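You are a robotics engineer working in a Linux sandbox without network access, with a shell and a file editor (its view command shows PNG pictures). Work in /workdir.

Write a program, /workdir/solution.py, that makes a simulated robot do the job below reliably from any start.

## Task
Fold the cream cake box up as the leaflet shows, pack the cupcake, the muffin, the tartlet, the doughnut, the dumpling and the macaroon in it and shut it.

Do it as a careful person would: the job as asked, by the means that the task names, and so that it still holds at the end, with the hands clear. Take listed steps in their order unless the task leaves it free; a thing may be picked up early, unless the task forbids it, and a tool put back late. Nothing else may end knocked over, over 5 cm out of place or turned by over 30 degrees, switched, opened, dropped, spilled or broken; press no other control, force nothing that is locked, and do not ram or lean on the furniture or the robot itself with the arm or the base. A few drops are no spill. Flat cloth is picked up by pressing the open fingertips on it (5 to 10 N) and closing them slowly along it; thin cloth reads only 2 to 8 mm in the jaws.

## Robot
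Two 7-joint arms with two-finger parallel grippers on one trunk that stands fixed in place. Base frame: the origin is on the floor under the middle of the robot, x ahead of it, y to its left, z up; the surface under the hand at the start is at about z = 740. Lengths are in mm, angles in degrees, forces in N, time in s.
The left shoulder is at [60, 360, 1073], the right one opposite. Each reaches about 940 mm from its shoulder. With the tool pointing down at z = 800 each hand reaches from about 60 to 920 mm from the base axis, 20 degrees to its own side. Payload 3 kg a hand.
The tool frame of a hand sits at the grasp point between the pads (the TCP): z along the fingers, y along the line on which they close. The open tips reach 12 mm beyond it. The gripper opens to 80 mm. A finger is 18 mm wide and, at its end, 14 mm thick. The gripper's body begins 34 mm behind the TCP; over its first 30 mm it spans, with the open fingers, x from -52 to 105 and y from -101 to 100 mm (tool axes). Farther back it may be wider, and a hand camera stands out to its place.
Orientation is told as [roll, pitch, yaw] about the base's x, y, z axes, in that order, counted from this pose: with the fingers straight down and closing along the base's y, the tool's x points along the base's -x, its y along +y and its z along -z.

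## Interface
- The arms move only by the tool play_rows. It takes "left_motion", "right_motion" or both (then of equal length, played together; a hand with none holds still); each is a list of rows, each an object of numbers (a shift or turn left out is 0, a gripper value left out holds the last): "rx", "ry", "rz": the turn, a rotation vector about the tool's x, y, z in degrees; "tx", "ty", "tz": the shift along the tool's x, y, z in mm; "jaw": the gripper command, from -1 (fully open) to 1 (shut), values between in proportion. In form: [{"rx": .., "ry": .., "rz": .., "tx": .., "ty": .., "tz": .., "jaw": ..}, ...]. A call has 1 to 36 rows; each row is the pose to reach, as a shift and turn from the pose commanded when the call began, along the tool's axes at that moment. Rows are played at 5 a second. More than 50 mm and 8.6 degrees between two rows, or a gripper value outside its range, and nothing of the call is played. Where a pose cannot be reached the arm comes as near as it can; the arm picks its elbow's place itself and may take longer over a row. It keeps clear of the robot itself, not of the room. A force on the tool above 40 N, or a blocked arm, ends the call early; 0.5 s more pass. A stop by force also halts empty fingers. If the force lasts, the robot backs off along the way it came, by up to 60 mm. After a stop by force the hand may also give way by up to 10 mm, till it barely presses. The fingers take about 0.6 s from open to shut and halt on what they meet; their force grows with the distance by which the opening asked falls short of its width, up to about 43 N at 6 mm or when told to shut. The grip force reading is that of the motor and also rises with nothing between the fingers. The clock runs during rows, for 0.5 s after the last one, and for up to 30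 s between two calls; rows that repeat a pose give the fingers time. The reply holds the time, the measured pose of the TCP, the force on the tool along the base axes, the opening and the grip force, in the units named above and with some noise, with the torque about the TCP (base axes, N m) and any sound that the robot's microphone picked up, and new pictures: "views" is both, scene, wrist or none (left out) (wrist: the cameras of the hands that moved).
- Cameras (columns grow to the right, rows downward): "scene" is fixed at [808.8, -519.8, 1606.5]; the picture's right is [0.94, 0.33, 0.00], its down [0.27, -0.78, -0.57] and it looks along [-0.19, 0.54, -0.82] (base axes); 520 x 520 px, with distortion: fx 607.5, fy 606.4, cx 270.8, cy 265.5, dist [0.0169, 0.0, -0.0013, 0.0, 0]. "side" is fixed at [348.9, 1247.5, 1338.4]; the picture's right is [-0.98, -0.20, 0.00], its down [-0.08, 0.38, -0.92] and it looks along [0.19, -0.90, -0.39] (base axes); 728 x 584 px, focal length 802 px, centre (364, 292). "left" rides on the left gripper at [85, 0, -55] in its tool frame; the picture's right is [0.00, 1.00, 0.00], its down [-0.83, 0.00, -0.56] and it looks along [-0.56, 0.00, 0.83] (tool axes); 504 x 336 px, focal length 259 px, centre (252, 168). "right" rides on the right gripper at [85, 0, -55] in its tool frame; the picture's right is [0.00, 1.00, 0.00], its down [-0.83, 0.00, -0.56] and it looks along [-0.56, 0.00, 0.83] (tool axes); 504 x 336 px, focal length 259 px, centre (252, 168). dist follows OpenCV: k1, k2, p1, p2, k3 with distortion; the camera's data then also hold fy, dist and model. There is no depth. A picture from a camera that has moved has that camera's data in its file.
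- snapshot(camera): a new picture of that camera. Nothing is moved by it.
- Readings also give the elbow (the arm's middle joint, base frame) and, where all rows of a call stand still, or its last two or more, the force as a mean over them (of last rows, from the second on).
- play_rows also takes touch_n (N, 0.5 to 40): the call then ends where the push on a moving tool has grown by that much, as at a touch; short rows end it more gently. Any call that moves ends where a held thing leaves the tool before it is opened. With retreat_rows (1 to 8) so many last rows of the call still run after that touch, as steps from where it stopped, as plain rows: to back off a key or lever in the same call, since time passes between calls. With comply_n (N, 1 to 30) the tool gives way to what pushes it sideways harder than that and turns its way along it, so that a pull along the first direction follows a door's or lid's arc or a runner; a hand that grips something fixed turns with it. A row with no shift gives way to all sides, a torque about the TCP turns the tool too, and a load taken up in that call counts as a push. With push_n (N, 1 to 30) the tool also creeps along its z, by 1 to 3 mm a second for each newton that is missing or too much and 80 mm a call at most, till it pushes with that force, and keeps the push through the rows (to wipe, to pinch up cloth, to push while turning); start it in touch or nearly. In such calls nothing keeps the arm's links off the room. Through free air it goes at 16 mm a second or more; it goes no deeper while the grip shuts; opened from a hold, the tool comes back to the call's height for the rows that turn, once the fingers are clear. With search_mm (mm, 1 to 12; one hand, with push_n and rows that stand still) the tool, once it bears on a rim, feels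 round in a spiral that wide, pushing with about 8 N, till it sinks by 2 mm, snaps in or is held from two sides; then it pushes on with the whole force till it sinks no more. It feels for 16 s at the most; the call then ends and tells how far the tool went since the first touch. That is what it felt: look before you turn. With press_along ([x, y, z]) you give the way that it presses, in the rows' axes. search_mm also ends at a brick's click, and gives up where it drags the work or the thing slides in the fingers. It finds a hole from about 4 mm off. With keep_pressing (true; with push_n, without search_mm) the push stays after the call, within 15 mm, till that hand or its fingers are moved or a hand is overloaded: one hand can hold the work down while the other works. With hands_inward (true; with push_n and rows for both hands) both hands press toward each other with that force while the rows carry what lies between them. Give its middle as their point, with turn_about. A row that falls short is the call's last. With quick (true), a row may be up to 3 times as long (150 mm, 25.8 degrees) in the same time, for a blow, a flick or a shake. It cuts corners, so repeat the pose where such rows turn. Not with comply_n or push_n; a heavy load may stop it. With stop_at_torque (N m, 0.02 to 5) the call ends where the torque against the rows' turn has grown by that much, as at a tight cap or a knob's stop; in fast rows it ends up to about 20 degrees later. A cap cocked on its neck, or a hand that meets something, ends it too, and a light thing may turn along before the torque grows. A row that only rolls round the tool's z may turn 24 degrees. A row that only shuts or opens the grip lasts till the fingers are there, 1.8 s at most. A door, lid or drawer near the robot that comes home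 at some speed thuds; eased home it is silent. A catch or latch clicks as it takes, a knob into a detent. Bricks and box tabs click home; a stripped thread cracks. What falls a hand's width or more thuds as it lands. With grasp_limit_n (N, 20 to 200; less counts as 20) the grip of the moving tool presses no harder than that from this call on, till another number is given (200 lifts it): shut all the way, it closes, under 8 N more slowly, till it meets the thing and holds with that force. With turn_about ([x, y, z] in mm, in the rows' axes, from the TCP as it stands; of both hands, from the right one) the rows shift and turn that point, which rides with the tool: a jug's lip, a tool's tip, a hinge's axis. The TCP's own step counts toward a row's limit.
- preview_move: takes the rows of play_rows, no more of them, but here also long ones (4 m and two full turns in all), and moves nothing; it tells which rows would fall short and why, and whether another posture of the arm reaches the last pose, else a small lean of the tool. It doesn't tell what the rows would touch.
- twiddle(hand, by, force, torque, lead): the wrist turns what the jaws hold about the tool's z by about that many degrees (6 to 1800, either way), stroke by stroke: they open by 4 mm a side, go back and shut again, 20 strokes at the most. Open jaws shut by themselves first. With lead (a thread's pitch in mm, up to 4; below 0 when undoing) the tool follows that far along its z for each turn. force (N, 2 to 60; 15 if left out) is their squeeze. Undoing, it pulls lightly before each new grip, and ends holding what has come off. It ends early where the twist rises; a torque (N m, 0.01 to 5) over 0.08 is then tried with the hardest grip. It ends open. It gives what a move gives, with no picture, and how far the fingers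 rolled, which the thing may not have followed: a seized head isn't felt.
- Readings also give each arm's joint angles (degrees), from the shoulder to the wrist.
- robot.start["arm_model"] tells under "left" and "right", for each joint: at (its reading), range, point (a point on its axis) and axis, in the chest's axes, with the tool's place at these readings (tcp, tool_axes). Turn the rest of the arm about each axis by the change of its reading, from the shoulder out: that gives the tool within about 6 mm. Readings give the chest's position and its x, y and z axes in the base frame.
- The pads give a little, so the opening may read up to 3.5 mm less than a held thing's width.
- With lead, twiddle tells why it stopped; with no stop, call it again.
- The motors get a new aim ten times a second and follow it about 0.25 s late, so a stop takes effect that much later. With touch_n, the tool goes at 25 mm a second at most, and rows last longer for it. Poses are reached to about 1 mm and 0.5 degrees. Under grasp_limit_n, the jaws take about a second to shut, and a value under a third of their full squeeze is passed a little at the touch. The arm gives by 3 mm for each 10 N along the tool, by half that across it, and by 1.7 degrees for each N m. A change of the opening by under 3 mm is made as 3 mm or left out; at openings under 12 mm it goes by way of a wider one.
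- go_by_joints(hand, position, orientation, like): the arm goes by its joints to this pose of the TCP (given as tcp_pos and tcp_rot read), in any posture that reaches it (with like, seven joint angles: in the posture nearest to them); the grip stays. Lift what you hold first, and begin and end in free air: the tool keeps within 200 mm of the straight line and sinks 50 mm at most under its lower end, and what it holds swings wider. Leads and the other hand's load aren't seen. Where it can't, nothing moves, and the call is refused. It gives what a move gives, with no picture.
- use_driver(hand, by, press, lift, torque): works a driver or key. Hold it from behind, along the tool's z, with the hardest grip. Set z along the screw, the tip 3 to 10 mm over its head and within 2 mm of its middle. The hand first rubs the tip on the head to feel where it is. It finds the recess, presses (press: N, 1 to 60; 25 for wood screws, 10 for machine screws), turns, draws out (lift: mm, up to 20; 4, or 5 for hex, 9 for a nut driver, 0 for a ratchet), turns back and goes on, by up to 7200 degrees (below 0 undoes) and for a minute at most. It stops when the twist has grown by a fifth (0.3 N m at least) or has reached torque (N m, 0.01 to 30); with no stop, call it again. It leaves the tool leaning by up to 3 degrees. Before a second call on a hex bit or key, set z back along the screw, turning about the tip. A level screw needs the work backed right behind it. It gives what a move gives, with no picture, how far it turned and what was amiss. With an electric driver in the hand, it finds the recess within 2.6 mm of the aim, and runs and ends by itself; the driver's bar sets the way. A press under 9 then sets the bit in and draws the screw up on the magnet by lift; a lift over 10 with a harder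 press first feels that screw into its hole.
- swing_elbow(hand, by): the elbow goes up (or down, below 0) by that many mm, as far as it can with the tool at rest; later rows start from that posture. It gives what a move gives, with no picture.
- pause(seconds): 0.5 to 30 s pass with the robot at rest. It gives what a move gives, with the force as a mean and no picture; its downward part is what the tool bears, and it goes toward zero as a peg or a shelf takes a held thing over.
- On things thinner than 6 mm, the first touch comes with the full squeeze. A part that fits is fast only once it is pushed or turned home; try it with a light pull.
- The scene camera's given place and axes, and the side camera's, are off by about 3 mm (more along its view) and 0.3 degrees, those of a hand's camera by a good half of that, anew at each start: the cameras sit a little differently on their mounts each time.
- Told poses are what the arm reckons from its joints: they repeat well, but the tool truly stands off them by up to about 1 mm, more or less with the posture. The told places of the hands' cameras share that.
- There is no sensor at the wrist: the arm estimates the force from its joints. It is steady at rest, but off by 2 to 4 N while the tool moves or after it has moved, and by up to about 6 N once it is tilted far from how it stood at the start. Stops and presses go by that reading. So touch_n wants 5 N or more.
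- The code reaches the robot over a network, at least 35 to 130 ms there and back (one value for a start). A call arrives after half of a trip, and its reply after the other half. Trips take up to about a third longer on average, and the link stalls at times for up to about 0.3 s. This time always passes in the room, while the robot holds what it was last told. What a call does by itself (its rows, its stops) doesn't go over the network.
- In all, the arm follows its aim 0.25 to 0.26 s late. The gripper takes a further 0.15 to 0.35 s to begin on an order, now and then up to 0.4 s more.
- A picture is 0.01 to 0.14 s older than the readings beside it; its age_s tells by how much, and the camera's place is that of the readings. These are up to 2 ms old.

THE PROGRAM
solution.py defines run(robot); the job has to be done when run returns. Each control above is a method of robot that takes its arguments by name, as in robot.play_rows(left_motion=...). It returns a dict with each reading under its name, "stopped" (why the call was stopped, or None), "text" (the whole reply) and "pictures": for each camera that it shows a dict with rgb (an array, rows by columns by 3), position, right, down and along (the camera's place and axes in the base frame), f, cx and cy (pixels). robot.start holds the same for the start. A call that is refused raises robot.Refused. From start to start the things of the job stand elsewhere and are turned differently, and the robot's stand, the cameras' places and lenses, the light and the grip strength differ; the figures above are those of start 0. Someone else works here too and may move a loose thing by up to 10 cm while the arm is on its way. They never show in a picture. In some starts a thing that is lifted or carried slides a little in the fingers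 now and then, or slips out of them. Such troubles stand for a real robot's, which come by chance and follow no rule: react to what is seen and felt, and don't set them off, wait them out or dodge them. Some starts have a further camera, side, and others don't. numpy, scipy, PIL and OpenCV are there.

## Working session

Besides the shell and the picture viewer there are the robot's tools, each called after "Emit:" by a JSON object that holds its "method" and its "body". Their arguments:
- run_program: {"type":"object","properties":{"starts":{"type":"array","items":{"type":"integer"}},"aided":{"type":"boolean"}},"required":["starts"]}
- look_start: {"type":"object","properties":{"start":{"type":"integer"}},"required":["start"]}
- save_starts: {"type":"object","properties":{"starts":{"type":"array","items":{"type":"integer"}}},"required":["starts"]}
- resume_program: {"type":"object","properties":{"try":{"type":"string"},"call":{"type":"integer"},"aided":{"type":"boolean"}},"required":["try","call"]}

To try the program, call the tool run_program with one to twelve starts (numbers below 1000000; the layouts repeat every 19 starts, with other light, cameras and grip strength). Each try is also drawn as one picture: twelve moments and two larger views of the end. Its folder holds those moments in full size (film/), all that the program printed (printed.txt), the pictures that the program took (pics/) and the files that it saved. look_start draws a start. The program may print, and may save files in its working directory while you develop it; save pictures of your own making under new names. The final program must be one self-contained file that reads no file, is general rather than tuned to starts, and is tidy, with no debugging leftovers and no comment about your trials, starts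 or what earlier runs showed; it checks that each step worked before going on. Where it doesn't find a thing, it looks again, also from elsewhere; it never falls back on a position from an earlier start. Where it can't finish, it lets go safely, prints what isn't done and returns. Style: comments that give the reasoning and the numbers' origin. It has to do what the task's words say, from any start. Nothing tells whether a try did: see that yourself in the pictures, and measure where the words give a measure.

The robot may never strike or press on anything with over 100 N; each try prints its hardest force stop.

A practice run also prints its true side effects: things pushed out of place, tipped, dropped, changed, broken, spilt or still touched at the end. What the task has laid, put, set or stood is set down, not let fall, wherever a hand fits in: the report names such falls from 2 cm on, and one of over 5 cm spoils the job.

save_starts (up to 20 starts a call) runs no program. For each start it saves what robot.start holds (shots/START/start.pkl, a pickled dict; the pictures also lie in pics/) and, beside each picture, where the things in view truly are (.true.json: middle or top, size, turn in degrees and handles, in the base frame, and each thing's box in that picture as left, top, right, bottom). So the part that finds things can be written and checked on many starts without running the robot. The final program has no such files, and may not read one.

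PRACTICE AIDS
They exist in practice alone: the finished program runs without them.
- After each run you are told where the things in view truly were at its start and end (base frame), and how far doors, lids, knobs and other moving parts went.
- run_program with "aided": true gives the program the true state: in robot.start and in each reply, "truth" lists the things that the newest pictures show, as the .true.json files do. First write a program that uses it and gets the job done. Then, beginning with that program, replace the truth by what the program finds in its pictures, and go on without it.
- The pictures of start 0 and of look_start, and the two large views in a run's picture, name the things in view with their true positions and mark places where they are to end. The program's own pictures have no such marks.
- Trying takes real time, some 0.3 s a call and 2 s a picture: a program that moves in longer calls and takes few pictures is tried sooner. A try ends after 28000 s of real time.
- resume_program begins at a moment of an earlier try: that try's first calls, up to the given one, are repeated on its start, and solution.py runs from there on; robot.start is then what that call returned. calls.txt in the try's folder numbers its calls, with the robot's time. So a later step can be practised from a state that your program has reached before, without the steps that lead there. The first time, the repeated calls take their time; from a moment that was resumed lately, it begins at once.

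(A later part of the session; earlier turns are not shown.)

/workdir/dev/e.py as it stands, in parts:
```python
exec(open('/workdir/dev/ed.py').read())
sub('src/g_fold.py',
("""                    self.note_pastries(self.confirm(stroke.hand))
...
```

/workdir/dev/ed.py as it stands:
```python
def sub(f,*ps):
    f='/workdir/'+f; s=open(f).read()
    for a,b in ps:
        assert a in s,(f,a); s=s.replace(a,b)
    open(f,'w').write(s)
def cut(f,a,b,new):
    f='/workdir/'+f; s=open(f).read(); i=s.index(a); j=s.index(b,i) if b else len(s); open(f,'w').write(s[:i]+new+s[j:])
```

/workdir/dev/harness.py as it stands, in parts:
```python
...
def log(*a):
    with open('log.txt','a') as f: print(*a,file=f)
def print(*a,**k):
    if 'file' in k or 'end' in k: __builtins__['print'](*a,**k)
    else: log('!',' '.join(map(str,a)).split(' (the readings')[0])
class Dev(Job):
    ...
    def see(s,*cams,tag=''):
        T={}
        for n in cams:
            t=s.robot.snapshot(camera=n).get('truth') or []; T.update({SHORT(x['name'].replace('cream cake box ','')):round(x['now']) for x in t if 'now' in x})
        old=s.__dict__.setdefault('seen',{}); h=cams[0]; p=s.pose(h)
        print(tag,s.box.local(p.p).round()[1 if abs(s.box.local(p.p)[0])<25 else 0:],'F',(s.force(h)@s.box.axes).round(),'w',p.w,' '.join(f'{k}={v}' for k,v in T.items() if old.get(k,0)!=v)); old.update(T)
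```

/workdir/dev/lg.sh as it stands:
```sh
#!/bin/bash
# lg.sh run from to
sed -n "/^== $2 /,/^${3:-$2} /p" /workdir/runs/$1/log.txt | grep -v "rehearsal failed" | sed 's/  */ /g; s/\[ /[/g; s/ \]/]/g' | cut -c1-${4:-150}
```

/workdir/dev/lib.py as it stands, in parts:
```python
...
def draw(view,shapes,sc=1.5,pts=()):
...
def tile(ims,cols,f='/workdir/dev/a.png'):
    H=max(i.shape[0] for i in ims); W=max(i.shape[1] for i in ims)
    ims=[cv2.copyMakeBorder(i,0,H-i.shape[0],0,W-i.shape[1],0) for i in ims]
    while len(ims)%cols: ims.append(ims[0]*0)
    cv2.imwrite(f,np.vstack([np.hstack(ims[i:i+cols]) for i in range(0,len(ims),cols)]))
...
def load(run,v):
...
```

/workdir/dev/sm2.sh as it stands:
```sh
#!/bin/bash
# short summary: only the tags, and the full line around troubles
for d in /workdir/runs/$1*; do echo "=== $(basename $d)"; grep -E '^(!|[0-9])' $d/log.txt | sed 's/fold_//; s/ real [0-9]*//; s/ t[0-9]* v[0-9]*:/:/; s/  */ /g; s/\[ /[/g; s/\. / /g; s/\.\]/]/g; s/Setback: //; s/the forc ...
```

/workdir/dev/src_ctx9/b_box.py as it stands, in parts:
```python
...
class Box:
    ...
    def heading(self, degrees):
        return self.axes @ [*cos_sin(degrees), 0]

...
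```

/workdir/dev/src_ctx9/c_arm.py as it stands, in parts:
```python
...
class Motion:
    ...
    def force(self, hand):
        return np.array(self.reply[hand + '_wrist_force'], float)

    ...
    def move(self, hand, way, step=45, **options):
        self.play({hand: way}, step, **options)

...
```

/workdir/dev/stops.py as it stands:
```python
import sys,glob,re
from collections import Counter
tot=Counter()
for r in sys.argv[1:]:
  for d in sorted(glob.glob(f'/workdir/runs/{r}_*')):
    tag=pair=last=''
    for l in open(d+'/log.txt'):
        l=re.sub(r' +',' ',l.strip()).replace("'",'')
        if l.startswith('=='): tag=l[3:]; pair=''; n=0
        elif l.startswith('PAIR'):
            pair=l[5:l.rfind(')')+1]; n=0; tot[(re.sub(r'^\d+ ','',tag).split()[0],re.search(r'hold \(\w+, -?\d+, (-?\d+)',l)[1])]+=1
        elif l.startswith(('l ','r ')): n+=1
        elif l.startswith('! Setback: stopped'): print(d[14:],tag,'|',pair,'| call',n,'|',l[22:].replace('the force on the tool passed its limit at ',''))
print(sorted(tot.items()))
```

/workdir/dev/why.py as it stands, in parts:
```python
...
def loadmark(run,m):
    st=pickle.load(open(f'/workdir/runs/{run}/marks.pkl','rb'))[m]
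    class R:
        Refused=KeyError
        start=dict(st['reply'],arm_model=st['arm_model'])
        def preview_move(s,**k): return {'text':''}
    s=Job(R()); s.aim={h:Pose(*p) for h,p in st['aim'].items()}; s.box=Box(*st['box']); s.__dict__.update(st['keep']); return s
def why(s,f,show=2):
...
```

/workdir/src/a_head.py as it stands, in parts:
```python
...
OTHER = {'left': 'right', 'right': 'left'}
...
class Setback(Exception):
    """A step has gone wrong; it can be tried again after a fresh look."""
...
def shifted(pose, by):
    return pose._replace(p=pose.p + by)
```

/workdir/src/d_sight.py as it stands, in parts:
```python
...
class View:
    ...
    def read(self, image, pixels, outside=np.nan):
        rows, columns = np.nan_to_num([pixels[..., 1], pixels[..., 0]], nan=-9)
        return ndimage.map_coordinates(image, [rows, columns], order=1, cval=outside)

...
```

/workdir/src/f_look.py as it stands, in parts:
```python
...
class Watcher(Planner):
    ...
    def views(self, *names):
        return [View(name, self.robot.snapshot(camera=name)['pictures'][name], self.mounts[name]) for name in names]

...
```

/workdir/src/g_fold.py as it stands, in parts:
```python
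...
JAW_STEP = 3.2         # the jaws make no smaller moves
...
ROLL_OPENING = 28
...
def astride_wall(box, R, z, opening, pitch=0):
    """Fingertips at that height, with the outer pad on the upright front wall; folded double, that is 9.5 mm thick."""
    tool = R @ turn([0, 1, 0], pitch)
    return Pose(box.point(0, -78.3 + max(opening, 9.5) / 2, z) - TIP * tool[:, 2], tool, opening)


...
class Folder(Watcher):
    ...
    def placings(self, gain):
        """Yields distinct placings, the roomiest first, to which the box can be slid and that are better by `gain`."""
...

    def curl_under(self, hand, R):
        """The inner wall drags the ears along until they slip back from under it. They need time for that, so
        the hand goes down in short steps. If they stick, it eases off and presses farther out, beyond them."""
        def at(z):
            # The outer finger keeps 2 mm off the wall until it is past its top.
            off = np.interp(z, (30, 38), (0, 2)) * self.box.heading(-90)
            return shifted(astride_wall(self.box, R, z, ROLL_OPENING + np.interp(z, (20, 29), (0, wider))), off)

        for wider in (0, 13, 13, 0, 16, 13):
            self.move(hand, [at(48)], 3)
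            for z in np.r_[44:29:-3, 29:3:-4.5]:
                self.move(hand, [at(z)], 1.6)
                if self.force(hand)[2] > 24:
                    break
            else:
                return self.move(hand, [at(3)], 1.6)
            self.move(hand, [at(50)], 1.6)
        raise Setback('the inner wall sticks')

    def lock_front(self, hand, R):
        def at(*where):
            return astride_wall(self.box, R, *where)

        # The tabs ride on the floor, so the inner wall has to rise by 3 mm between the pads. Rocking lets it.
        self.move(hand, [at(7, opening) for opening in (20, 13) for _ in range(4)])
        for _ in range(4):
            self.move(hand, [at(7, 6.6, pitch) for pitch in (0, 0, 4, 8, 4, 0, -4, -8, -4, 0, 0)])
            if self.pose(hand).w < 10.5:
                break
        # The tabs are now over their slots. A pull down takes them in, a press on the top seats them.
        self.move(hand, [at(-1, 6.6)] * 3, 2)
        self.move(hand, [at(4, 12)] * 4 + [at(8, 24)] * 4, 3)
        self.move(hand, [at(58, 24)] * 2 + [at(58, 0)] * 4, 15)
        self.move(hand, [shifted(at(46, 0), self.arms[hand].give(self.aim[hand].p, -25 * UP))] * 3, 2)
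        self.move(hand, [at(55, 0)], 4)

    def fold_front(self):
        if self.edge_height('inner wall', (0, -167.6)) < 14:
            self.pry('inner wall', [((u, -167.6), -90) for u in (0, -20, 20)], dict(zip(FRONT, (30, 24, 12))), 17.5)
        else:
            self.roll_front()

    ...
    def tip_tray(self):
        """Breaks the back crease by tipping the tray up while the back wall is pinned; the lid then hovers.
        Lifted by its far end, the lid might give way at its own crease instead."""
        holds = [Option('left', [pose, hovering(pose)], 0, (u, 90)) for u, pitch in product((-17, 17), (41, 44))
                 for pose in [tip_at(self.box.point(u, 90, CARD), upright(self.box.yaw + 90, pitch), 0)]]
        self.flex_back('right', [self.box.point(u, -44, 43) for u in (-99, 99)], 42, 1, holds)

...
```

Emit:
{"method": "resume_program", "body": {"try": "112_start15", "call": 372, "aided": true}}

```text
start 15: the program ran to its end; ended at 681 s after 39 calls; force stops 0; side effects: none; picture: runs/115_start15/film.png
truly, at the start (base frame, mm): cream cake box middle [577.0, 132.0, 741.0], turned -4.0 degrees; cupcake middle [392.0, -119.0, 754.0], turned -174.0 degrees; cream cake box inside top [577.0, 134.0, 743.0], turned -4.0 degrees; muffin middle [470.0, -335.0, 755.0], turned 161.0 degrees; tartlet middle [564.0, -170.0, 752.0], turned 108.0 degrees; doughnut middle [685.0, -154.0, 754.0], turned 4.0 degrees; dumpling middle [441.0, -253.0, 755.0], turned -90.0 degrees; macaroon middle [471.0, -87.0, 755.0], turned -44.0 degrees; cream cake box right back ear middle [703.0, 221.0, 741.0], turned to 0.0 degrees (shut 90.0, open 0.0); leaflet middle [855.0, 111.0, 873.0], turned -93.0 degrees; cream cake box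 right side middle [697.0, 124.0, 741.0], turned to 0.0 degrees (shut 90.0, open 0.0); cream cake box back wall middle [583.0, 230.0, 741.0], turned to -0.0 degrees (shut 90.0, open 0.0); cream cake box right lid wing middle [700.0, 318.0, 741.0], turned to 0.0 degrees (shut 90.0, open 0.0); cream cake box lid middle [590.0, 323.0, 741.0], turned to 0.0 degrees (shut 90.0, open 0.0); cream cake box right front ear middle [690.0, 24.0, 741.0], turned to -0.0 degrees (shut 90.0, open 0.0); cream cake box front wall middle [570.0, 34.0, 741.0], turned to -0.0 degrees (shut 90.0, open 0.0)
truly, at the end (base frame, mm): cream cake box middle [542.0, 162.0, 742.0], turned -5.0 degrees; cupcake middle [392.0, -119.0, 754.0], turned -174.0 degrees; cream cake box inside top [542.0, 164.0, 743.0], turned -5.0 degrees; muffin middle [470.0, -335.0, 755.0], turned 161.0 degrees; tartlet middle [564.0, -170.0, 752.0], turned 108.0 degrees; doughnut middle [685.0, -154.0, 754.0], turned 4.0 degrees; dumpling middle [441.0, -253.0, 755.0], turned -90.0 degrees; macaroon middle [471.0, -87.0, 755.0], turned -44.0 degrees; cream cake box wall top middle [536.0, 89.0, 785.0], turned to 88.8 degrees (shut 90.0, open 0.0); cream cake box lid middle [559.0, 353.0, 742.0], turned to 0.0 degrees (shut 90.0, open 0.0); cream cake box lid flap middle [567.0, 441.0, 741.0], turned to 0.0 degrees (shut 90.0, open 0.0); cream cake box front wall middle [535.0, 86.0, 763.0], turned to 89.3 degrees (shut 90.0, open 0.0); cream cake box inner wall middle [536.0, 93.0, 764.0], turned to 90.2 degrees (shut 90.0, open 0.0); cream cake box right front ear middle [607.0, 83.0, 763.0], turned to 89.5 degrees (shut 90.0, open 0.0); cream cake box left lid wing middle [449.0, 365.0, 742.0], turned to 0.2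 degrees (shut 90.0, open 0.0); cream cake box left front ear middle [464.0, 95.0, 763.0], turned to 89.5 degrees (shut 90.0, open 0.0)
truly, parts that move: cream cake box right back ear turns from 90 (shut) to 0 (open) degrees: 0 at the start, -21.4 to 140.6 on the way, 80.7 at the end; cream cake box right side turns from 90 (shut) to 0 (open) degrees: 0 at the start, 0 to 151.9 on the way, 90.2 at the end; cream cake box back wall turns from 90 (shut) to 0 (open) degrees: -0 at the start, -0.1 to 1.2 on the way, -0 at the end; cream cake box right lid wing turns from 90 (shut) to 0 (open) degrees: 0 at the start, 0 to 0.1 on the way, 0.1 at the end; cream cake box lid turns from 90 (shut) to 0 (open) degrees: 0 at the start, -0.1 to 0.1 on the way, 0 at the end; cream cake box right front ear turns from 90 (shut) to 0 (open) degrees: -0 at the start, -49.1 to 129.3 on the way, 89.5 at the end; cream cake box front wall turns from 90 (shut) to 0 (open) degrees: -0 at the start, -0 to 90.6 on the way, 89.3 at the end; cream cake box left back ear turns from 90 (shut) to 0 (open) degrees: 0 at the start, -50.7 to 141.1 on the way, 80.9 at the end
```

Emit:
{"method": "resume_program", "body": {"try": "112_start12", "call": 444, "aided": true}}

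```text
start 12: the program ran to its end; ended at 1188 s after 104 calls; force stops 2, the hardest at 97 N; side effects: none; picture: runs/116_start12/film.png
truly, at the start (base frame, mm): cream cake box middle [446.0, 203.0, 741.0], turned 10.0 degrees; cupcake middle [546.0, -21.0, 754.0], turned -180.0 degrees; cream cake box inside top [446.0, 205.0, 743.0], turned 10.0 degrees; muffin middle [700.0, -76.0, 755.0], turned -105.0 degrees; tartlet middle [432.0, -41.0, 752.0], turned 107.0 degrees; doughnut middle [639.0, 24.0, 754.0], turned -96.0 degrees; dumpling middle [374.0, -175.0, 755.0], turned -96.0 degrees; macaroon middle [512.0, -107.0, 755.0], turned -8.0 degrees; leaflet middle [757.0, 306.0, 873.0], turned -88.0 degrees; cream cake box right back ear middle [549.0, 319.0, 741.0], turned to 0.0 degrees (shut 90.0, open 0.0); cream cake box right side middle [565.0, 223.0, 741.0], turned to 0.0 degrees (shut 90.0, open 0.0); cream cake box right lid wing middle [523.0, 413.0, 741.0], turned to 0.0 degrees (shut 90.0, open 0.0); cream cake box back wall middle [430.0, 300.0, 741.0], turned to -0.0 degrees (shut 90.0, open 0.0); cream cake box right front ear middle [582.0, 124.0, 741.0], turned to -0.0 degrees (shut 90.0, open 0.0); cream cake box lid middle [414.0, 392.0, 741.0], turned to 0.0 degrees (shut 90.0, open 0.0); cream cake box front wall middle [463.0, 106.0, 741.0], turned to -0.0 degrees (shut 90.0, open 0.0)
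truly, at the end (base frame, mm): cream cake box middle [432.0, 269.0, 742.0], turned 10.0 degrees; cupcake middle [546.0, -21.0, 754.0], turned -180.0 degrees; cream cake box inside top [432.0, 271.0, 743.0], turned 10.0 degrees; muffin middle [700.0, -76.0, 755.0], turned -105.0 degrees; tartlet middle [432.0, -41.0, 752.0], turned 107.0 degrees; doughnut middle [639.0, 24.0, 754.0], turned -96.0 degrees; dumpling middle [374.0, -175.0, 755.0], turned -96.0 degrees; macaroon middle [512.0, -107.0, 755.0], turned -8.0 degrees; cream cake box inner wall middle [447.0, 180.0, 797.0], turned to 23.0 degrees (shut 90.0, open 0.0); cream cake box wall top middle [450.0, 167.0, 778.0], turned to 55.9 degrees (shut 90.0, open 0.0); cream cake box lid middle [400.0, 458.0, 741.0], turned to 0.0 degrees (shut 90.0, open 0.0); cream cake box lid flap middle [385.0, 545.0, 742.0], turned to 0.0 degrees (shut 90.0, open 0.0); cream cake box front wall middle [448.0, 180.0, 758.0], turned to 49.2 degrees (shut 90.0, open 0.0); cream cake box left front ear middle [374.0, 183.0, 763.0], turned to 86.7 degrees (shut 90.0, open 0.0); cream cake box right lid wing middle [509.0, 479.0, 742.0], turned to 0.1 degrees (shut 90.0, open 0.0); cream cake box right back ear middle [495.0, 358.0, 765.0], turned to 81.0 degrees (shut 90.0, open 0.0)
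truly, parts that move: cream cake box right back ear turns from 90 (shut) to 0 (open) degrees: 0 at the start, -12.5 to 141.7 on the way, 81 at the end; cream cake box right side turns from 90 (shut) to 0 (open) degrees: 0 at the start, 0 to 146.9 on the way, 86 at the end; cream cake box right lid wing turns from 90 (shut) to 0 (open) degrees: 0 at the start, 0 to 0.1 on the way, 0.1 at the end; cream cake box back wall turns from 90 (shut) to 0 (open) degrees: -0 at the start, -0.1 to 0.3 on the way, -0 at the end; cream cake box right front ear turns from 90 (shut) to 0 (open) degrees: -0 at the start, -29.2 to 127.3 on the way, 83.5 at the end; cream cake box lid turns from 90 (shut) to 0 (open) degrees: 0 at the start, -0.4 to 0.2 on the way, 0 at the end; cream cake box front wall turns from 90 (shut) to 0 (open) degrees: -0 at the start, -0.1 to 89.3 on the way, 49.2 at the end; cream cake box left back ear turns from 90 (shut) to 0 (open) degrees: 0 at the start, -58.2 to 141.8 on the way, 81.1 at the end
```

```bash
cd /workdir; cat > dev/curl.py <<'E'
import glob,re,sys
for f in sorted(sum([glob.glob(f'/workdir/runs/{a}*/log.txt') for a in sys.argv[1:]],[])):
    T=open(f).read()
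    for blk in T.split('== ')[1:]:
        if 'fold_front' in blk.split('\n')[0] and ' w 2' in blk:
            o=[]
            for l in blk.split('\n'):
                m=re.match(r'\s+[lr] [\d.]+ \[(.*?)\] e \[(.*?)\] F \[(.*?)\] w ([\d.]+)',l)
                if m and 24.5<float(m[4])<48:
                    p,e,F=[list(map(float,x.split())) for x in m.groups()[:3]]
                    if p[1]>-75: o.append(f'{p[2]-12:.0f}/{F[2]:.0f}'+'w'*(float(m[4])>32))
            if o: print(f[14:17],f.split('start')[1][:2],blk.split()[0],len(o),' '.join(o[1:30]))
E
python3 dev/curl.py 115 116; dev/sm2.sh 115; dev/sm2.sh 116 200; tail -12 runs/116_start12/log.txt | cut -c1-300
```

```text
115 15 0 14 49/5 47/7 44/7 41/7 39/11 37/13 34/12 29/8 23/2 17/8 13/8 8/5 3/6
=== 115_start15
0 front : LOCKED
=== 116_start12
! stop 5 (right hand): 40 N|0 RS=86 RFE=54 moved [-23 8 6] ANG ERR {LFE: (75, 86.7)}|! no room at the right front ear|1 ANG ERR {LFE: (75, 86.7)}|! no room at the right front ear|2 ANG ERR {LFE: (75, 86.7)}|! no room at the right front ear|3 ANG ERR {LFE: (75, 86.7)}|! no room at the right front ear|4 ANG ERR {LFE: (75, 86.7)}|! no room at the right front ear|5 ANG ERR {LFE: (75, 86.7)}|! no room at the right front ear|6 ANG ERR {LFE: (75, 86.7)}|! no room at the right front ear|7 ANG ERR {LFE: (75, 86.7)}|! no room at the right front ear|8 ANG ERR {LFE: (75, 86.7)}|! no room at the right front ear|9 ANG ERR {LFE: (75, 86.7)}|! no room at the right front ear|10 ANG ERR {LFE: (75, 86.7)}|! no room at the right front ear|11 ANG ERR {LFE: (75, 86.7)}|! no room at the right front ear|12 ANG ERR {LFE: (75, 86.7)}|! UNFINISHED the right front ear does not stay folded
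! Setback: the hands found no room at the right front ear
9 fold_ear RFE t1102 v11:  ANG ERR {'LFE': (75, 86.7)} real 402
== 10 fold_ear RFE
! Setback: the hands found no room at the right front ear
10 fold_ear RFE t1131 v12:  ANG ERR {'LFE': (75, 86.7)} real 445
== 11 fold_ear RFE
! Setback: the hands found no room at the right front ear
11 fold_ear RFE t1159 v13:  ANG ERR {'LFE': (75, 86.7)} real 489
== 12 fold_ear RFE
! Setback: the hands found no room at the right front ear
12 fold_ear RFE t1188 v14:  ANG ERR {'LFE': (75, 86.7)} real 534
! UNFINISHED the right front ear does not stay folded
```

```bash
cd /workdir && python3 dev/multi.py "112_start12 17 d.fold('front wall',80,d.fold_front);d.fold_up()"
```

```text
resume 112_start12 call 444 fold_front 
```

Emit:
{"method": "resume_program", "body": {"try": "112_start12", "call": 444, "aided": true}}

```text
start 12: the program ran to its end; ended at 1960 s after 698 calls; force stops 0; side effects: none; picture: runs/117_start12/film.png
truly, at the start (base frame, mm): cream cake box middle [446.0, 203.0, 741.0], turned 10.0 degrees; cupcake middle [546.0, -21.0, 754.0], turned -180.0 degrees; cream cake box inside top [446.0, 205.0, 743.0], turned 10.0 degrees; muffin middle [700.0, -76.0, 755.0], turned -105.0 degrees; tartlet middle [432.0, -41.0, 752.0], turned 107.0 degrees; doughnut middle [639.0, 24.0, 754.0], turned -96.0 degrees; dumpling middle [374.0, -175.0, 755.0], turned -96.0 degrees; macaroon middle [512.0, -107.0, 755.0], turned -8.0 degrees; leaflet middle [757.0, 306.0, 873.0], turned -88.0 degrees; cream cake box right back ear middle [549.0, 319.0, 741.0], turned to 0.0 degrees (shut 90.0, open 0.0); cream cake box right side middle [565.0, 223.0, 741.0], turned to 0.0 degrees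 (shut 90.0, open 0.0); cream cake box right lid wing middle [523.0, 413.0, 741.0], turned to 0.0 degrees (shut 90.0, open 0.0); cream cake box back wall middle [430.0, 300.0, 741.0], turned to -0.0 degrees (shut 90.0, open 0.0); cream cake box right front ear middle [582.0, 124.0, 741.0], turned to -0.0 degrees (shut 90.0, open 0.0); cream cake box lid middle [414.0, 392.0, 741.0], turned to 0.0 degrees (shut 90.0, open 0.0); cream cake box front wall middle [463.0, 106.0, 741.0], turned to -0.0 degrees (shut 90.0, open 0.0)
truly, at the end (base frame, mm): cream cake box middle [442.0, 294.0, 741.0], turned -1.0 degrees; cupcake middle [546.0, -21.0, 754.0], turned -180.0 degrees; cream cake box inside top [442.0, 296.0, 743.0], turned -1.0 degrees; muffin middle [700.0, -76.0, 755.0], turned -105.0 degrees; tartlet middle [432.0, -41.0, 752.0], turned 107.0 degrees; doughnut middle [639.0, 24.0, 754.0], turned -96.0 degrees; dumpling middle [374.0, -175.0, 755.0], turned -96.0 degrees; macaroon middle [512.0, -107.0, 755.0], turned -8.0 degrees; cream cake box wall top middle [441.0, 220.0, 785.0], turned to 82.3 degrees (shut 90.0, open 0.0); cream cake box lid middle [444.0, 485.0, 745.0], turned to -1.7 degrees (shut 90.0, open 0.0); cream cake box lid flap middle [446.0, 574.0, 747.0], turned to 0.5 degrees (shut 90.0, open 0.0); cream cake box left lid wing middle [350.0, 489.0, 762.0], turned to 88.8 degrees (shut 90.0, open 0.0); cream cake box right lid wing middle [541.0, 486.0, 762.0], turned to 83.2 degrees (shut 90.0, open 0.0); cream cake box front wall middle [441.0, 217.0, 763.0], turned to 89.4 degrees (shut 90.0, open 0.0); cream cake box inner wall middle [441.0, 224.0, 764.0], turned to 96.7 degrees (shut 90.0, open 0.0); cream cake box left front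 ear middle [369.0, 221.0, 763.0], turned to 89.5 degrees (shut 90.0, open 0.0)
truly, parts that move: cream cake box right back ear turns from 90 (shut) to 0 (open) degrees: 0 at the start, 0 to 81 on the way, 81 at the end; cream cake box right side turns from 90 (shut) to 0 (open) degrees: 0 at the start, 0 to 90 on the way, 88.6 at the end; cream cake box right lid wing turns from 90 (shut) to 0 (open) degrees: 0 at the start, 0 to 143.6 on the way, 83.2 at the end; cream cake box back wall turns from 90 (shut) to 0 (open) degrees: -0 at the start, -0.1 to 14.3 on the way, 3 at the end; cream cake box right front ear turns from 90 (shut) to 0 (open) degrees: -0 at the start, -0 to 92.7 on the way, 89.5 at the end; cream cake box lid turns from 90 (shut) to 0 (open) degrees: 0 at the start, -2.1 to 1.8 on the way, -1.7 at the end; cream cake box front wall turns from 90 (shut) to 0 (open) degrees: -0 at the start, -0 to 90.2 on the way, 89.4 at the end; cream cake box inner wall turns from 90 (shut) to 0 (open) degrees: 23 at the start, -16.6 to 107.4 on the way, 96.7 at the end
```

```bash
cd /workdir; python3 dev/curl.py 117; dev/sm2.sh 117 120
```

```text
117 12 0 35 47/5 47/12 46/15 46/21 46/25 48/6w 47/11w 47/15w 46/21w 46/27w 50/5w 47/5w 46/9w 46/13w 45/18w 45/24w 47/7 46/10 45/13 44/16 44/23 44/29 47/6w 46/11w 44/12w 44/16w 44/23w 44/29w 47/5w
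117 12 1 36 49/4 46/6 46/11 46/17 46/21 46/27 47/6w 47/10w 46/16w 46/21w 46/24w 47/6w 46/11w 45/15w 44/19w 44/24w 44/30w 51/2w 47/6 46/11 45/15 44/20 44/27 49/4w 47/8w 46/12w 45/16w 44/19w 44/26w
117 12 2 35 46/7 44/8 44/14 44/18 44/23 44/30 47/6w 46/10w 46/15w 46/20w 46/27w 47/6w 47/10w 46/16w 45/20w 45/23w 45/29w 49/10 48/14 48/21 47/24 50/2 49/5w 48/8w 47/12w 46/16w 45/20w 45/24w 48/6w
117 12 3 37 47/5 46/8 46/14 46/20 46/27 48/3w 47/8w 47/12w 46/17w 46/23w 46/27w 47/9w 46/11w 46/15w 46/20w 45/27w 51/6 50/11 48/15 46/19 45/24 44/27w 50/1 49/4w 47/7w 46/10w 44/14w 44/20w 44/26w
117 12 4 34 46/5 46/10 46/15 46/21 46/26 46/6w 46/12w 46/18w 46/22w 46/29w 47/7w 46/11w 46/15w 45/18w 45/23w 44/30w 50/4 47/7 46/10 45/14 44/20 44/26 49/5w 47/6w 46/11w 45/15w 44/21w 44/24w 47/6w
117 12 5 34 46/9 46/15 46/21 46/26 46/7w 46/12w 46/16w 46/21w 46/27w 47/8w 46/12w 46/18w 45/22w 45/27w 51/6 50/13 48/16 46/19 45/24 44/27 50/3 48/5w 47/7w 46/11w 44/16w 44/20w 44/27w 49/7w 46/6w
117 12 6 34 46/6 46/11 46/17 46/21 46/26 46/5w 46/11w 46/15w 46/22w 46/27w 47/7w 46/12w 46/18w 45/21w 45/26w 48/10 48/14 48/18 46/23 46/26 48/4w 48/8w 46/11w 45/14w 45/20w 44/24w 49/2w 48/7w 47/11w
117 12 7 13 46/6 43/6 40/5 38/8 35/8 33/8 29/10 24/8 19/2 12/2 10/6 6/4
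=== 117_start12
! the inner wall sticks|0 front : WT=51 IW=32 ANG ERR {LFE: (75, 87.1), RFE: (74, 83.7)}|! the inner wall sticks|1 front : ANG ERR {IW: (33, 23.0), LFE: (75, 87.1), RFE: (74, 83.7)}|! the inner wall sticks|2 front : WT=62 IW=15 moved [-0 16 0]|! the inner wall sticks|3 front : moved [1 4 0] ANG ERR {LFE: (75, 87.1), RFE: (74, 83.8)}|! the inner wall sticks|4 front : WT=56 IW=23 moved [1 5 0] ANG ERR {LFE: (75, 87.1)}|! the inner wall sticks|5 front : WT=63 IW=15 moved [1 7 1] ANG ERR {LFE: (75, 87.1)}|! the inner wall sticks|6 front : WT=58 IW=4 moved [0 19 0]|7 front : LOCKED|8 slide : moved [-16 -18 -6]|9 BW=8|10 BW=3 LLW=39|11 LLW=90|12 RLW=42|13 RLW=83|! no room at the back wall|14 |! no room at the back wall|15 |! no room at the back wall|16 |! no room at the back wall|17 |! no room at the back wall|18 |! no room at the back wall|19 |! no room at the back wall|20 |! no room at the back wall|21 |! no room at the back wall|22 |! no room at the back wall|23 |! no room at the back wall|24 |! no room at the back wall|25 |! UNFINISHED the lid flap does not stay folded
```

```bash
cd /workdir && cat > dev/extra.py <<'E'
def probe(d):
    def curl(hand,R):
        def at(z,wider=0,o=2): return shifted(astride_wall(d.box,R,z,28+wider),o*d.box.heading(-90))
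        d.see(hand,'scene','left' if hand=='right' else 'right',tag='rolled')
        for z in (48,41,32):
            d.move(hand,[at(z)],1.6); d.see(hand,'scene',OTHER[hand],tag=str(z))
        d.views('scene','left','right')
        d.move(hand,[at(50)],1.6)
        for z in (48,32):
            d.move(hand,[at(z,13)],1.6); d.see(hand,'scene',OTHER[hand],tag=str(z)+'w')
        d.views('scene','left','right')
        raise Setback('end')
    d.curl_under=curl
    d.fold_front()
E
python3 dev/multi.py "112_start12 17 probe(d)"
```

```text
resume 112_start12 call 444 fold_front 
```

Emit:
{"method": "resume_program", "body": {"try": "112_start12", "call": 444, "aided": true}}

```text
start 12: the program ran to its end; ended at 859 s after 41 calls; force stops 0; side effects: order box roll is still touched; order box back is still touched; picture: runs/118_start12/film.png
truly, at the start (base frame, mm): cream cake box middle [446.0, 203.0, 741.0], turned 10.0 degrees; cupcake middle [546.0, -21.0, 754.0], turned -180.0 degrees; cream cake box inside top [446.0, 205.0, 743.0], turned 10.0 degrees; muffin middle [700.0, -76.0, 755.0], turned -105.0 degrees; tartlet middle [432.0, -41.0, 752.0], turned 107.0 degrees; doughnut middle [639.0, 24.0, 754.0], turned -96.0 degrees; dumpling middle [374.0, -175.0, 755.0], turned -96.0 degrees; macaroon middle [512.0, -107.0, 755.0], turned -8.0 degrees; leaflet middle [757.0, 306.0, 873.0], turned -88.0 degrees; cream cake box right back ear middle [549.0, 319.0, 741.0], turned to 0.0 degrees (shut 90.0, open 0.0); cream cake box right side middle [565.0, 223.0, 741.0], turned to 0.0 degrees (shut 90.0, open 0.0); cream cake box right lid wing middle [523.0, 413.0, 741.0], turned to 0.0 degrees (shut 90.0, open 0.0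); cream cake box back wall middle [430.0, 300.0, 741.0], turned to -0.0 degrees (shut 90.0, open 0.0); cream cake box right front ear middle [582.0, 124.0, 741.0], turned to -0.0 degrees (shut 90.0, open 0.0); cream cake box lid middle [414.0, 392.0, 741.0], turned to 0.0 degrees (shut 90.0, open 0.0); cream cake box front wall middle [463.0, 106.0, 741.0], turned to -0.0 degrees (shut 90.0, open 0.0)
truly, at the end (base frame, mm): cream cake box middle [457.0, 263.0, 741.0], turned 4.0 degrees; cupcake middle [546.0, -21.0, 754.0], turned -180.0 degrees; cream cake box inside top [457.0, 265.0, 743.0], turned 4.0 degrees; muffin middle [700.0, -76.0, 755.0], turned -105.0 degrees; tartlet middle [432.0, -41.0, 752.0], turned 107.0 degrees; doughnut middle [639.0, 24.0, 754.0], turned -96.0 degrees; dumpling middle [374.0, -175.0, 755.0], turned -96.0 degrees; macaroon middle [512.0, -107.0, 755.0], turned -8.0 degrees; cream cake box inner wall middle [461.0, 206.0, 785.0], turned to 21.6 degrees (shut 90.0, open 0.0); cream cake box back wall middle [450.0, 361.0, 741.0], turned to -0.0 degrees (shut 90.0, open 0.0); cream cake box wall top middle [463.0, 182.0, 785.0], turned to 82.7 degrees (shut 90.0, open 0.0); cream cake box front wall middle [463.0, 182.0, 763.0], turned to 79.1 degrees (shut 90.0, open 0.0); cream cake box left back ear middle [376.0, 334.0, 764.0], turned to 81.1 degrees (shut 90.0, open 0.0); cream cake box left front ear middle [390.0, 184.0, 764.0], turned to 88.4 degrees (shut 90.0, open 0.0); cream cake box right back ear middle [527.0, 345.0, 764.0], turned to 81.0 degrees (shut 90.0, open 0.0); cream cake box right front ear middle [535.0, 194.0, 764.0], turned to 88.4 degrees (shut 90.0, open 0.0)
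truly, parts that move: cream cake box right back ear turns from 90 (shut) to 0 (open) degrees: 0 at the start, 0 to 81 on the way, 81 at the end; cream cake box right side turns from 90 (shut) to 0 (open) degrees: 0 at the start, 0 to 86.1 on the way, 86.1 at the end; cream cake box right lid wing turns from 90 (shut) to 0 (open) degrees: 0 at the start, 0 to 0.1 on the way, 0.1 at the end; cream cake box back wall turns from 90 (shut) to 0 (open) degrees: -0 at the start, -0 to -0 on the way, -0 at the end; cream cake box right front ear turns from 90 (shut) to 0 (open) degrees: -0 at the start, -0 to 88.9 on the way, 88.4 at the end; cream cake box lid turns from 90 (shut) to 0 (open) degrees: 0 at the start, 0 to 0 on the way, 0 at the end; cream cake box front wall turns from 90 (shut) to 0 (open) degrees: -0 at the start, -0 to 84.6 on the way, 79.1 at the end; cream cake box inner wall turns from 90 (shut) to 0 (open) degrees: 23 at the start, 21.6 to 34.1 on the way, 21.6 at the end
```

```bash
cd /workdir; grep -E '^!|PAIR' runs/118*/log.txt; python3 - <<'E'
exec(open('/workdir/dev/lib.py').read())
ims=[]
for v in (2,3):
    s,V,T=load('118_start12',v)
    ims+=[draw(x,[],1.5) for x in V[1:]]
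tile(ims,2)
E
```

```text
  PAIR ('right', 0, 0) [   0. -101.   74.] hold ('left', -120, -17) (0, 105) 3.2 s cpu
! rolled [-65.  61.] F [ 3. -6. 13.] w 36.0 IW=25 WT=61 FW=85 LBE=81 LFE=89 RFE=89 RBE=81
! 48 [-66.  61.] F [ 1. -3.  3.] w 27.9 IW=29 WT=72 FW=80 LFE=88 RFE=88
! 41 [-65.  59.] F [ 0. -3. 11.] w 28.1 IW=30 WT=75
! 32 [-64.  58.] F [-3. -5. 26.] w 28.5 IW=26 WT=79 LFE=89 RFE=89
! 48w [-60.  61.] F [ 3. -3.  2.] w 40.8 IW=27 WT=74 FW=79 LFE=88 RFE=88
! 32w [-58.  58.] F [-4. -5. 26.] w 41.5 IW=22 WT=83
! UNFINISHED end
```

View /workdir/dev/a.png

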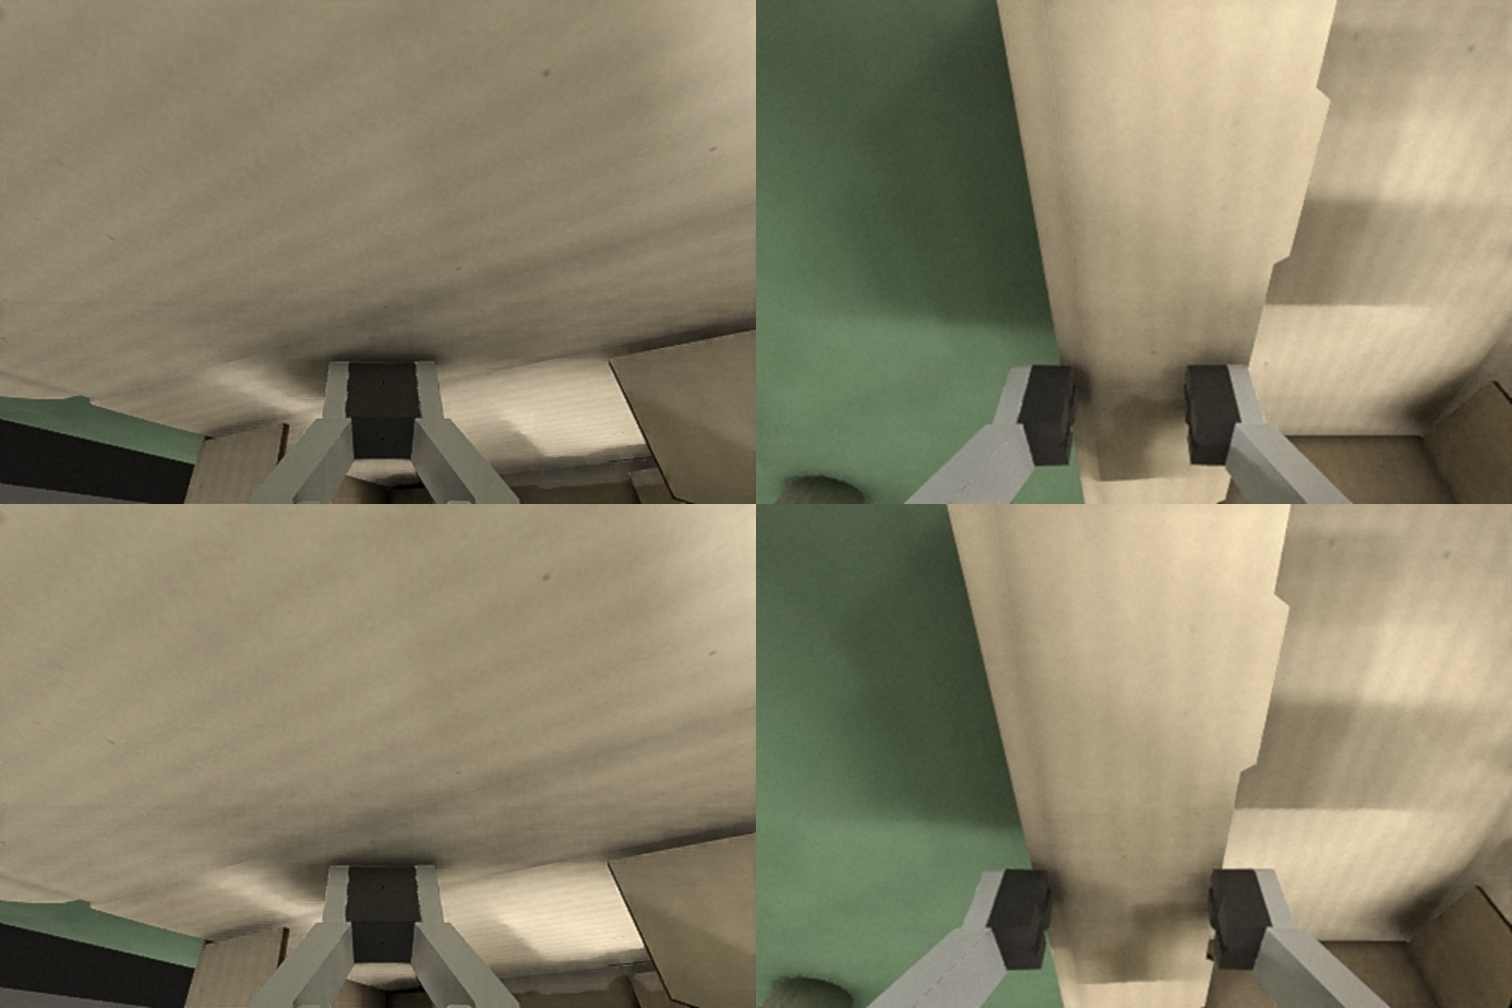

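```bash
cd /workdir
python3 - <<'E'
exec(open('/workdir/dev/ed.py').read())
cut('src/g_fold.py',"    def curl_under(self","    def lock_front",'''    def curl_under(self, hand, R):
        """The inner wall drags the ears along until they slip back from under it. They need time for that, so
        the hand goes down in short steps, and eases off if they stick."""
        z = 41
        for _ in range(32):
            # The front wall may lean out by 10 degrees, so the outer finger keeps off until it is past its top.
            off = np.interp(z, (26, 38), (0, 4 * JAW_STEP))
            self.move(hand, [shifted(astride_wall(self.box, R, z, ROLL_OPENING + off), off * self.box.heading(-90))], 1.6)
            if z == 3:
                return
            z = 50 if self.force(hand)[2] > 24 else max(3, z - (3 if z > 27 else 4.6))
        raise Setback('the inner wall sticks')

''')
E
rm dev/extra.py; python3 dev/multi.py "112_start12 17 d.attempt(d.fold_front)"
cat > /tmp/t.py <<'E'
exec(open('/workdir/dev/why.py').read())
for m in (8,13):
    s=loadmark('117_start12',m); why(s,lambda s:s.tip_tray(),2)
s=loadmark('117_start12',7); print(s.box.origin,s.box.yaw,list(islice(s.placings(1.5),3)))
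E
python3 /tmp/t.py; grep "rehearsal failed" runs/117_start12/log.txt | cut -c1-330 | tail -4
```

```text
resume 112_start12 call 444 fold_front 
[442. 295.] 0 all {'r': 12} reach {'r': 4} clear {'r': 12} both {'r': 4} pairs 14 [(('r', 90, -2), ('l', 90, 44), (17, 90)), (('r', 90, -2), ('l', 90, 44), (-17, 90))]
[442. 292.] -1 all {'r': 12} reach {'r': 4} clear {'r': 12} both {'r': 4} pairs 0 []
[455.8 314.2 740. ] 6.17543773810443 [array([435.8, 294.2,  -1.8]), array([455.8, 254.2,  -1.8])]
  (rehearsal failed) [('r', [0, -78, 73], 0, 0)] 5 rows right hand : row 4 (row 4:  the other arm; short by 5.0 mm and 4.0 degrees; another posture of the arm reaches the last pose)
  (rehearsal failed) [('l', [-2, 101, 17], -120, -17), ('r', [0, -78, 73], 180, 0)] 11 rows right hand : row 10 (row 10:  the other arm; short by 4.0 mm and 3.0 degrees; another posture of the arm reaches the last pose)
```

Emit:
{"method": "resume_program", "body": {"try": "112_start12", "call": 444, "aided": true}}

```text
start 12: the program ran to its end; ended at 870 s after 31 calls; force stops 1, the hardest at 62 N; side effects: none; picture: runs/119_start12/film.png
truly, at the start (base frame, mm): cream cake box middle [446.0, 203.0, 741.0], turned 10.0 degrees; cupcake middle [546.0, -21.0, 754.0], turned -180.0 degrees; cream cake box inside top [446.0, 205.0, 743.0], turned 10.0 degrees; muffin middle [700.0, -76.0, 755.0], turned -105.0 degrees; tartlet middle [432.0, -41.0, 752.0], turned 107.0 degrees; doughnut middle [639.0, 24.0, 754.0], turned -96.0 degrees; dumpling middle [374.0, -175.0, 755.0], turned -96.0 degrees; macaroon middle [512.0, -107.0, 755.0], turned -8.0 degrees; leaflet middle [757.0, 306.0, 873.0], turned -88.0 degrees; cream cake box right back ear middle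 [549.0, 319.0, 741.0], turned to 0.0 degrees (shut 90.0, open 0.0); cream cake box right side middle [565.0, 223.0, 741.0], turned to 0.0 degrees (shut 90.0, open 0.0); cream cake box right lid wing middle [523.0, 413.0, 741.0], turned to 0.0 degrees (shut 90.0, open 0.0); cream cake box back wall middle [430.0, 300.0, 741.0], turned to -0.0 degrees (shut 90.0, open 0.0); cream cake box right front ear middle [582.0, 124.0, 741.0], turned to -0.0 degrees (shut 90.0, open 0.0); cream cake box lid middle [414.0, 392.0, 741.0], turned to 0.0 degrees (shut 90.0, open 0.0); cream cake box front wall middle [463.0, 106.0, 741.0], turned to -0.0 degrees (shut 90.0, open 0.0)
truly, at the end (base frame, mm): cream cake box middle [445.0, 238.0, 741.0], turned 11.0 degrees; cupcake middle [546.0, -21.0, 754.0], turned -180.0 degrees; cream cake box inside top [445.0, 239.0, 743.0], turned 11.0 degrees; muffin middle [700.0, -76.0, 755.0], turned -105.0 degrees; tartlet middle [432.0, -41.0, 752.0], turned 107.0 degrees; doughnut middle [639.0, 24.0, 754.0], turned -96.0 degrees; dumpling middle [374.0, -175.0, 755.0], turned -96.0 degrees; macaroon middle [512.0, -107.0, 755.0], turned -8.0 degrees; cream cake box inner wall middle [461.0, 155.0, 792.0], turned to 42.2 degrees (shut 90.0, open 0.0); cream cake box wall top middle [465.0, 137.0, 778.0], turned to 56.8 degrees (shut 90.0, open 0.0); cream cake box front wall middle [462.0, 149.0, 758.0], turned to 50.5 degrees (shut 90.0, open 0.0); cream cake box left front ear middle [389.0, 150.0, 763.0], turned to 86.8 degrees (shut 90.0, open 0.0); cream cake box lid flap middle [391.0, 512.0, 742.0], turned to 1.4 degrees (shut 90.0, open 0.0); cream cake box right lid wing middle [516.0, 449.0, 742.0], turned to 0.0 degrees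 (shut 90.0, open 0.0); cream cake box lid middle [408.0, 425.0, 742.0], turned to -0.2 degrees (shut 90.0, open 0.0); cream cake box right front ear middle [532.0, 177.0, 765.0], turned to 83.9 degrees (shut 90.0, open 0.0)
truly, parts that move: cream cake box right back ear turns from 90 (shut) to 0 (open) degrees: 0 at the start, 0 to 81 on the way, 81 at the end; cream cake box right side turns from 90 (shut) to 0 (open) degrees: 0 at the start, 0 to 89.9 on the way, 89.9 at the end; cream cake box right lid wing turns from 90 (shut) to 0 (open) degrees: 0 at the start, 0 to 0.1 on the way, 0 at the end; cream cake box back wall turns from 90 (shut) to 0 (open) degrees: -0 at the start, -0 to 1.4 on the way, 1.4 at the end; cream cake box right front ear turns from 90 (shut) to 0 (open) degrees: -0 at the start, -0 to 90.5 on the way, 83.9 at the end; cream cake box lid turns from 90 (shut) to 0 (open) degrees: 0 at the start, -0.2 to 0.1 on the way, -0.2 at the end; cream cake box front wall turns from 90 (shut) to 0 (open) degrees: -0 at the start, -0 to 89 on the way, 50.5 at the end; cream cake box inner wall turns from 90 (shut) to 0 (open) degrees: 23 at the start, 23 to 75.1 on the way, 42.2 at the end
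```

```bash
cd /workdir; python3 dev/curl.py 119; dev/sm2.sh 119 120
```

```text
119 12 0 12 45/5w 41/7w 41/14w 38/10w 33/8 28/5 25/6 20/8 15/6 10/3 4/2
=== 119_start12
! stop 3 (left hand): 62 N|0 front : WT=63 IW=39 moved [-13 -24 7] ANG ERR {LFE: (75, 86.8), RFE: (74, 83.9)}
```

```bash
cd /workdir && sed 's/  */ /g' runs/119_start12/log.txt | tail -14 | cut -c1-330; echo; dev/lg.sh 112_start12 16 16 300 | tail -9; python3 dev/stops.py 103 105 112 | cut -c1-200
```

```text
 r 850.2 [ -0.2 -65.1 44.8] e [-0.2 0.8 3.8] F [ 1.1 -1. 7.6] w 31.3 0.3 | oF [-0.6 -1.6 25.1]
 r 851.9 [ -0.7 -64.3 39.9] e [-0.7 0. 1.9] F [ 1.9 -2.1 4.7] w 27.3 2.7 | oF [-1. -1.7 25.4]
 r 853.1 [ -0.5 -63.6 36.7] e [-0.5 0.7 3.3] F [ 0.6 -2.4 5.7] w 27.1 1.8 | oF [-0.9 -1.5 25.2]
 r 854.3 [ -0.4 -63.1 31.8] e [-0.4 1.2 3. ] F [ 1.2 -0.8 8. ] w 27.0 2.2 | oF [-0.8 -1.5 25.6]
 r 855.5 [ -0.4 -63.4 27. ] e [-0.4 0.9 2.8] F [ 1.8 -1.1 6.1] w 27.0 2.1 | oF [-1. -1.7 25.6]
 r 856.7 [ -0.8 -63.3 22.3] e [-0.8 1. 2.7] F [ 1.5 -1.3 3.4] w 27.0 1.8 | oF [-1. -1.8 25.6]
 r 857.9 [ -0.9 -63.3 16.2] e [-0.9 1. 1.2] F [1.8 0.8 2.3] w 26.8 2.1 | oF [-1. -1.7 25.5]
 TXT ['stopped in row 3 (left hand): the force on the tool passed its limit at 62 N (the readings are from after the stop); the commanded pose is now the measured one']
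 RECKON left [3.1 0.2 8.2] 0.5
 RECKON right [-1.4 2.8 -0.4] 0.6
 r 859.0 [ -1.2 -65.5 18.6] e [-1.2 6.3 -0.4] F [ 0.8 -0.5 0.8] w 23.1 11.2 | oF [-2.1 -1.6 0.9]
! Setback: stopped in row 3 (left hand): the force on the tool passed its limit at 62 N
 l 860.7 [ -2.4 100.7 24.8] e [-0.3 -0.3 -0.2] F [-1.9 -1.7 1.3] w 0.0 0.1 | oF [ 2. -1.7 2.5]
0 fold_front t870 v2: WT=63 IW=39 moved [-13. -24. 7.] ANG ERR {'LFE': (75, 86.8), 'RFE': (74, 83.9)} real 73

 TXT ['stopped in row 3 (left hand): the force on the tool passed its limit at 97 N (the readings are from after the stop); the commanded pose is now the measured one']
 RECKON left [3.9 1.1 10.8] 0.6
 RECKON right [0.7 1.6 8.2] 0.4
 r 737.5 [0.8 -62.7 40.2] e [0.8 1.6 8.2] F [2.5 -0.6 2.9] w 28.3 1.2 | oF [-2.1 -0.4 1.1]
! Setback: stopped in row 3 (left hand): the force on the tool passed its limit at 97 N
 l 738.7 [-1.9 101.7 24.2] e [-0.1 -0.2 -1.6] F [-2.5 -0.7 -1.] w 0.0 0.0 | oF [1.6 -0.8 4.]
 RECKON left [-0.6 0.7 -1.8] 0.2
 RECKON right [1.1 0. -2.2] 0.2
16 fold_front t748 v33: FW=48 WT=60 IW=22 moved [2. 4. 0.] ANG ERR {'LFE': (75, 87.0), 'RFE': (74, 83.8)} real 977
103_start0 14 fold_front | (right, 180, 0) [ -1. -200. 74.] hold (left, -90, -17) (0, 105) | call 3 | row 8 (right hand): the force on the tool changed by as much as was asked; the commanded pose now 
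103_start1 6 fold_side LS | (left, 0, 0) [-157. 19. 74.] hold (right, 180, -17) (80, 0) | call 1 | row 26 (right hand): 40 N
103_start2 17 fold_front | (right, 180, 0) [ 2. -156. 94.] hold (left, 90, 35) (-70, 105) | call 2 | row 7 (right hand): 43 N
103_start3 17 fold_front | (right, 180, 0) [ -1. -197. 74.] hold (left, -60, 0) (-70, 105) | call 2 | row 10 (right hand): the force on the tool changed by as much as was asked; the commanded pose now
105_start6 4 fold_side RS | (right, 90, 0) [110. -30. 74.] hold (left, -120, 35) (-120, -30) | call 7 | row 2 (left hand): 105 N
112_start12 16 fold_front | (right, 0, 0) [ -0. -198. 74.] hold (left, -120, -17) (0, 105) | call 10 | row 3 (left hand): 97 N
112_start14 14 fold_front | (right, 180, 0) [ -0. -199. 74.] hold (left, -90, -17) (0, 105) | call 15 | row 3 (left hand): 47 N
112_start16 12 fold_front | (right, 180, 0) [ -0. -135. 74.] hold (left, -60, -17) (0, 60) | call 6 | row 9 (left hand): 40 N
112_start9 2 slide |  | call 1 | row 10 (left hand): 40 N
112_start9 14 fold_front | (right, 180, 0) [ -0. -135. 74.] hold (left, -60, 0) (-45, 60) | call 4 | row 9 (left hand): 45 N
112_start9 17 fold_front | (right, 180, 0) [ -0. -135. 74.] hold (left, -60, 0) (-45, 60) | call 6 | row 10 (left hand): 40 N
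[(('fold_ear', '-17'), 19), (('fold_ear', '0'), 53), (('fold_front', '-17'), 48), (('fold_front', '0'), 9), (('fold_front', '20'), 3), (('fold_front', '35'), 4), (('fold_on_lid', '-17'), 13), (('fold_
```

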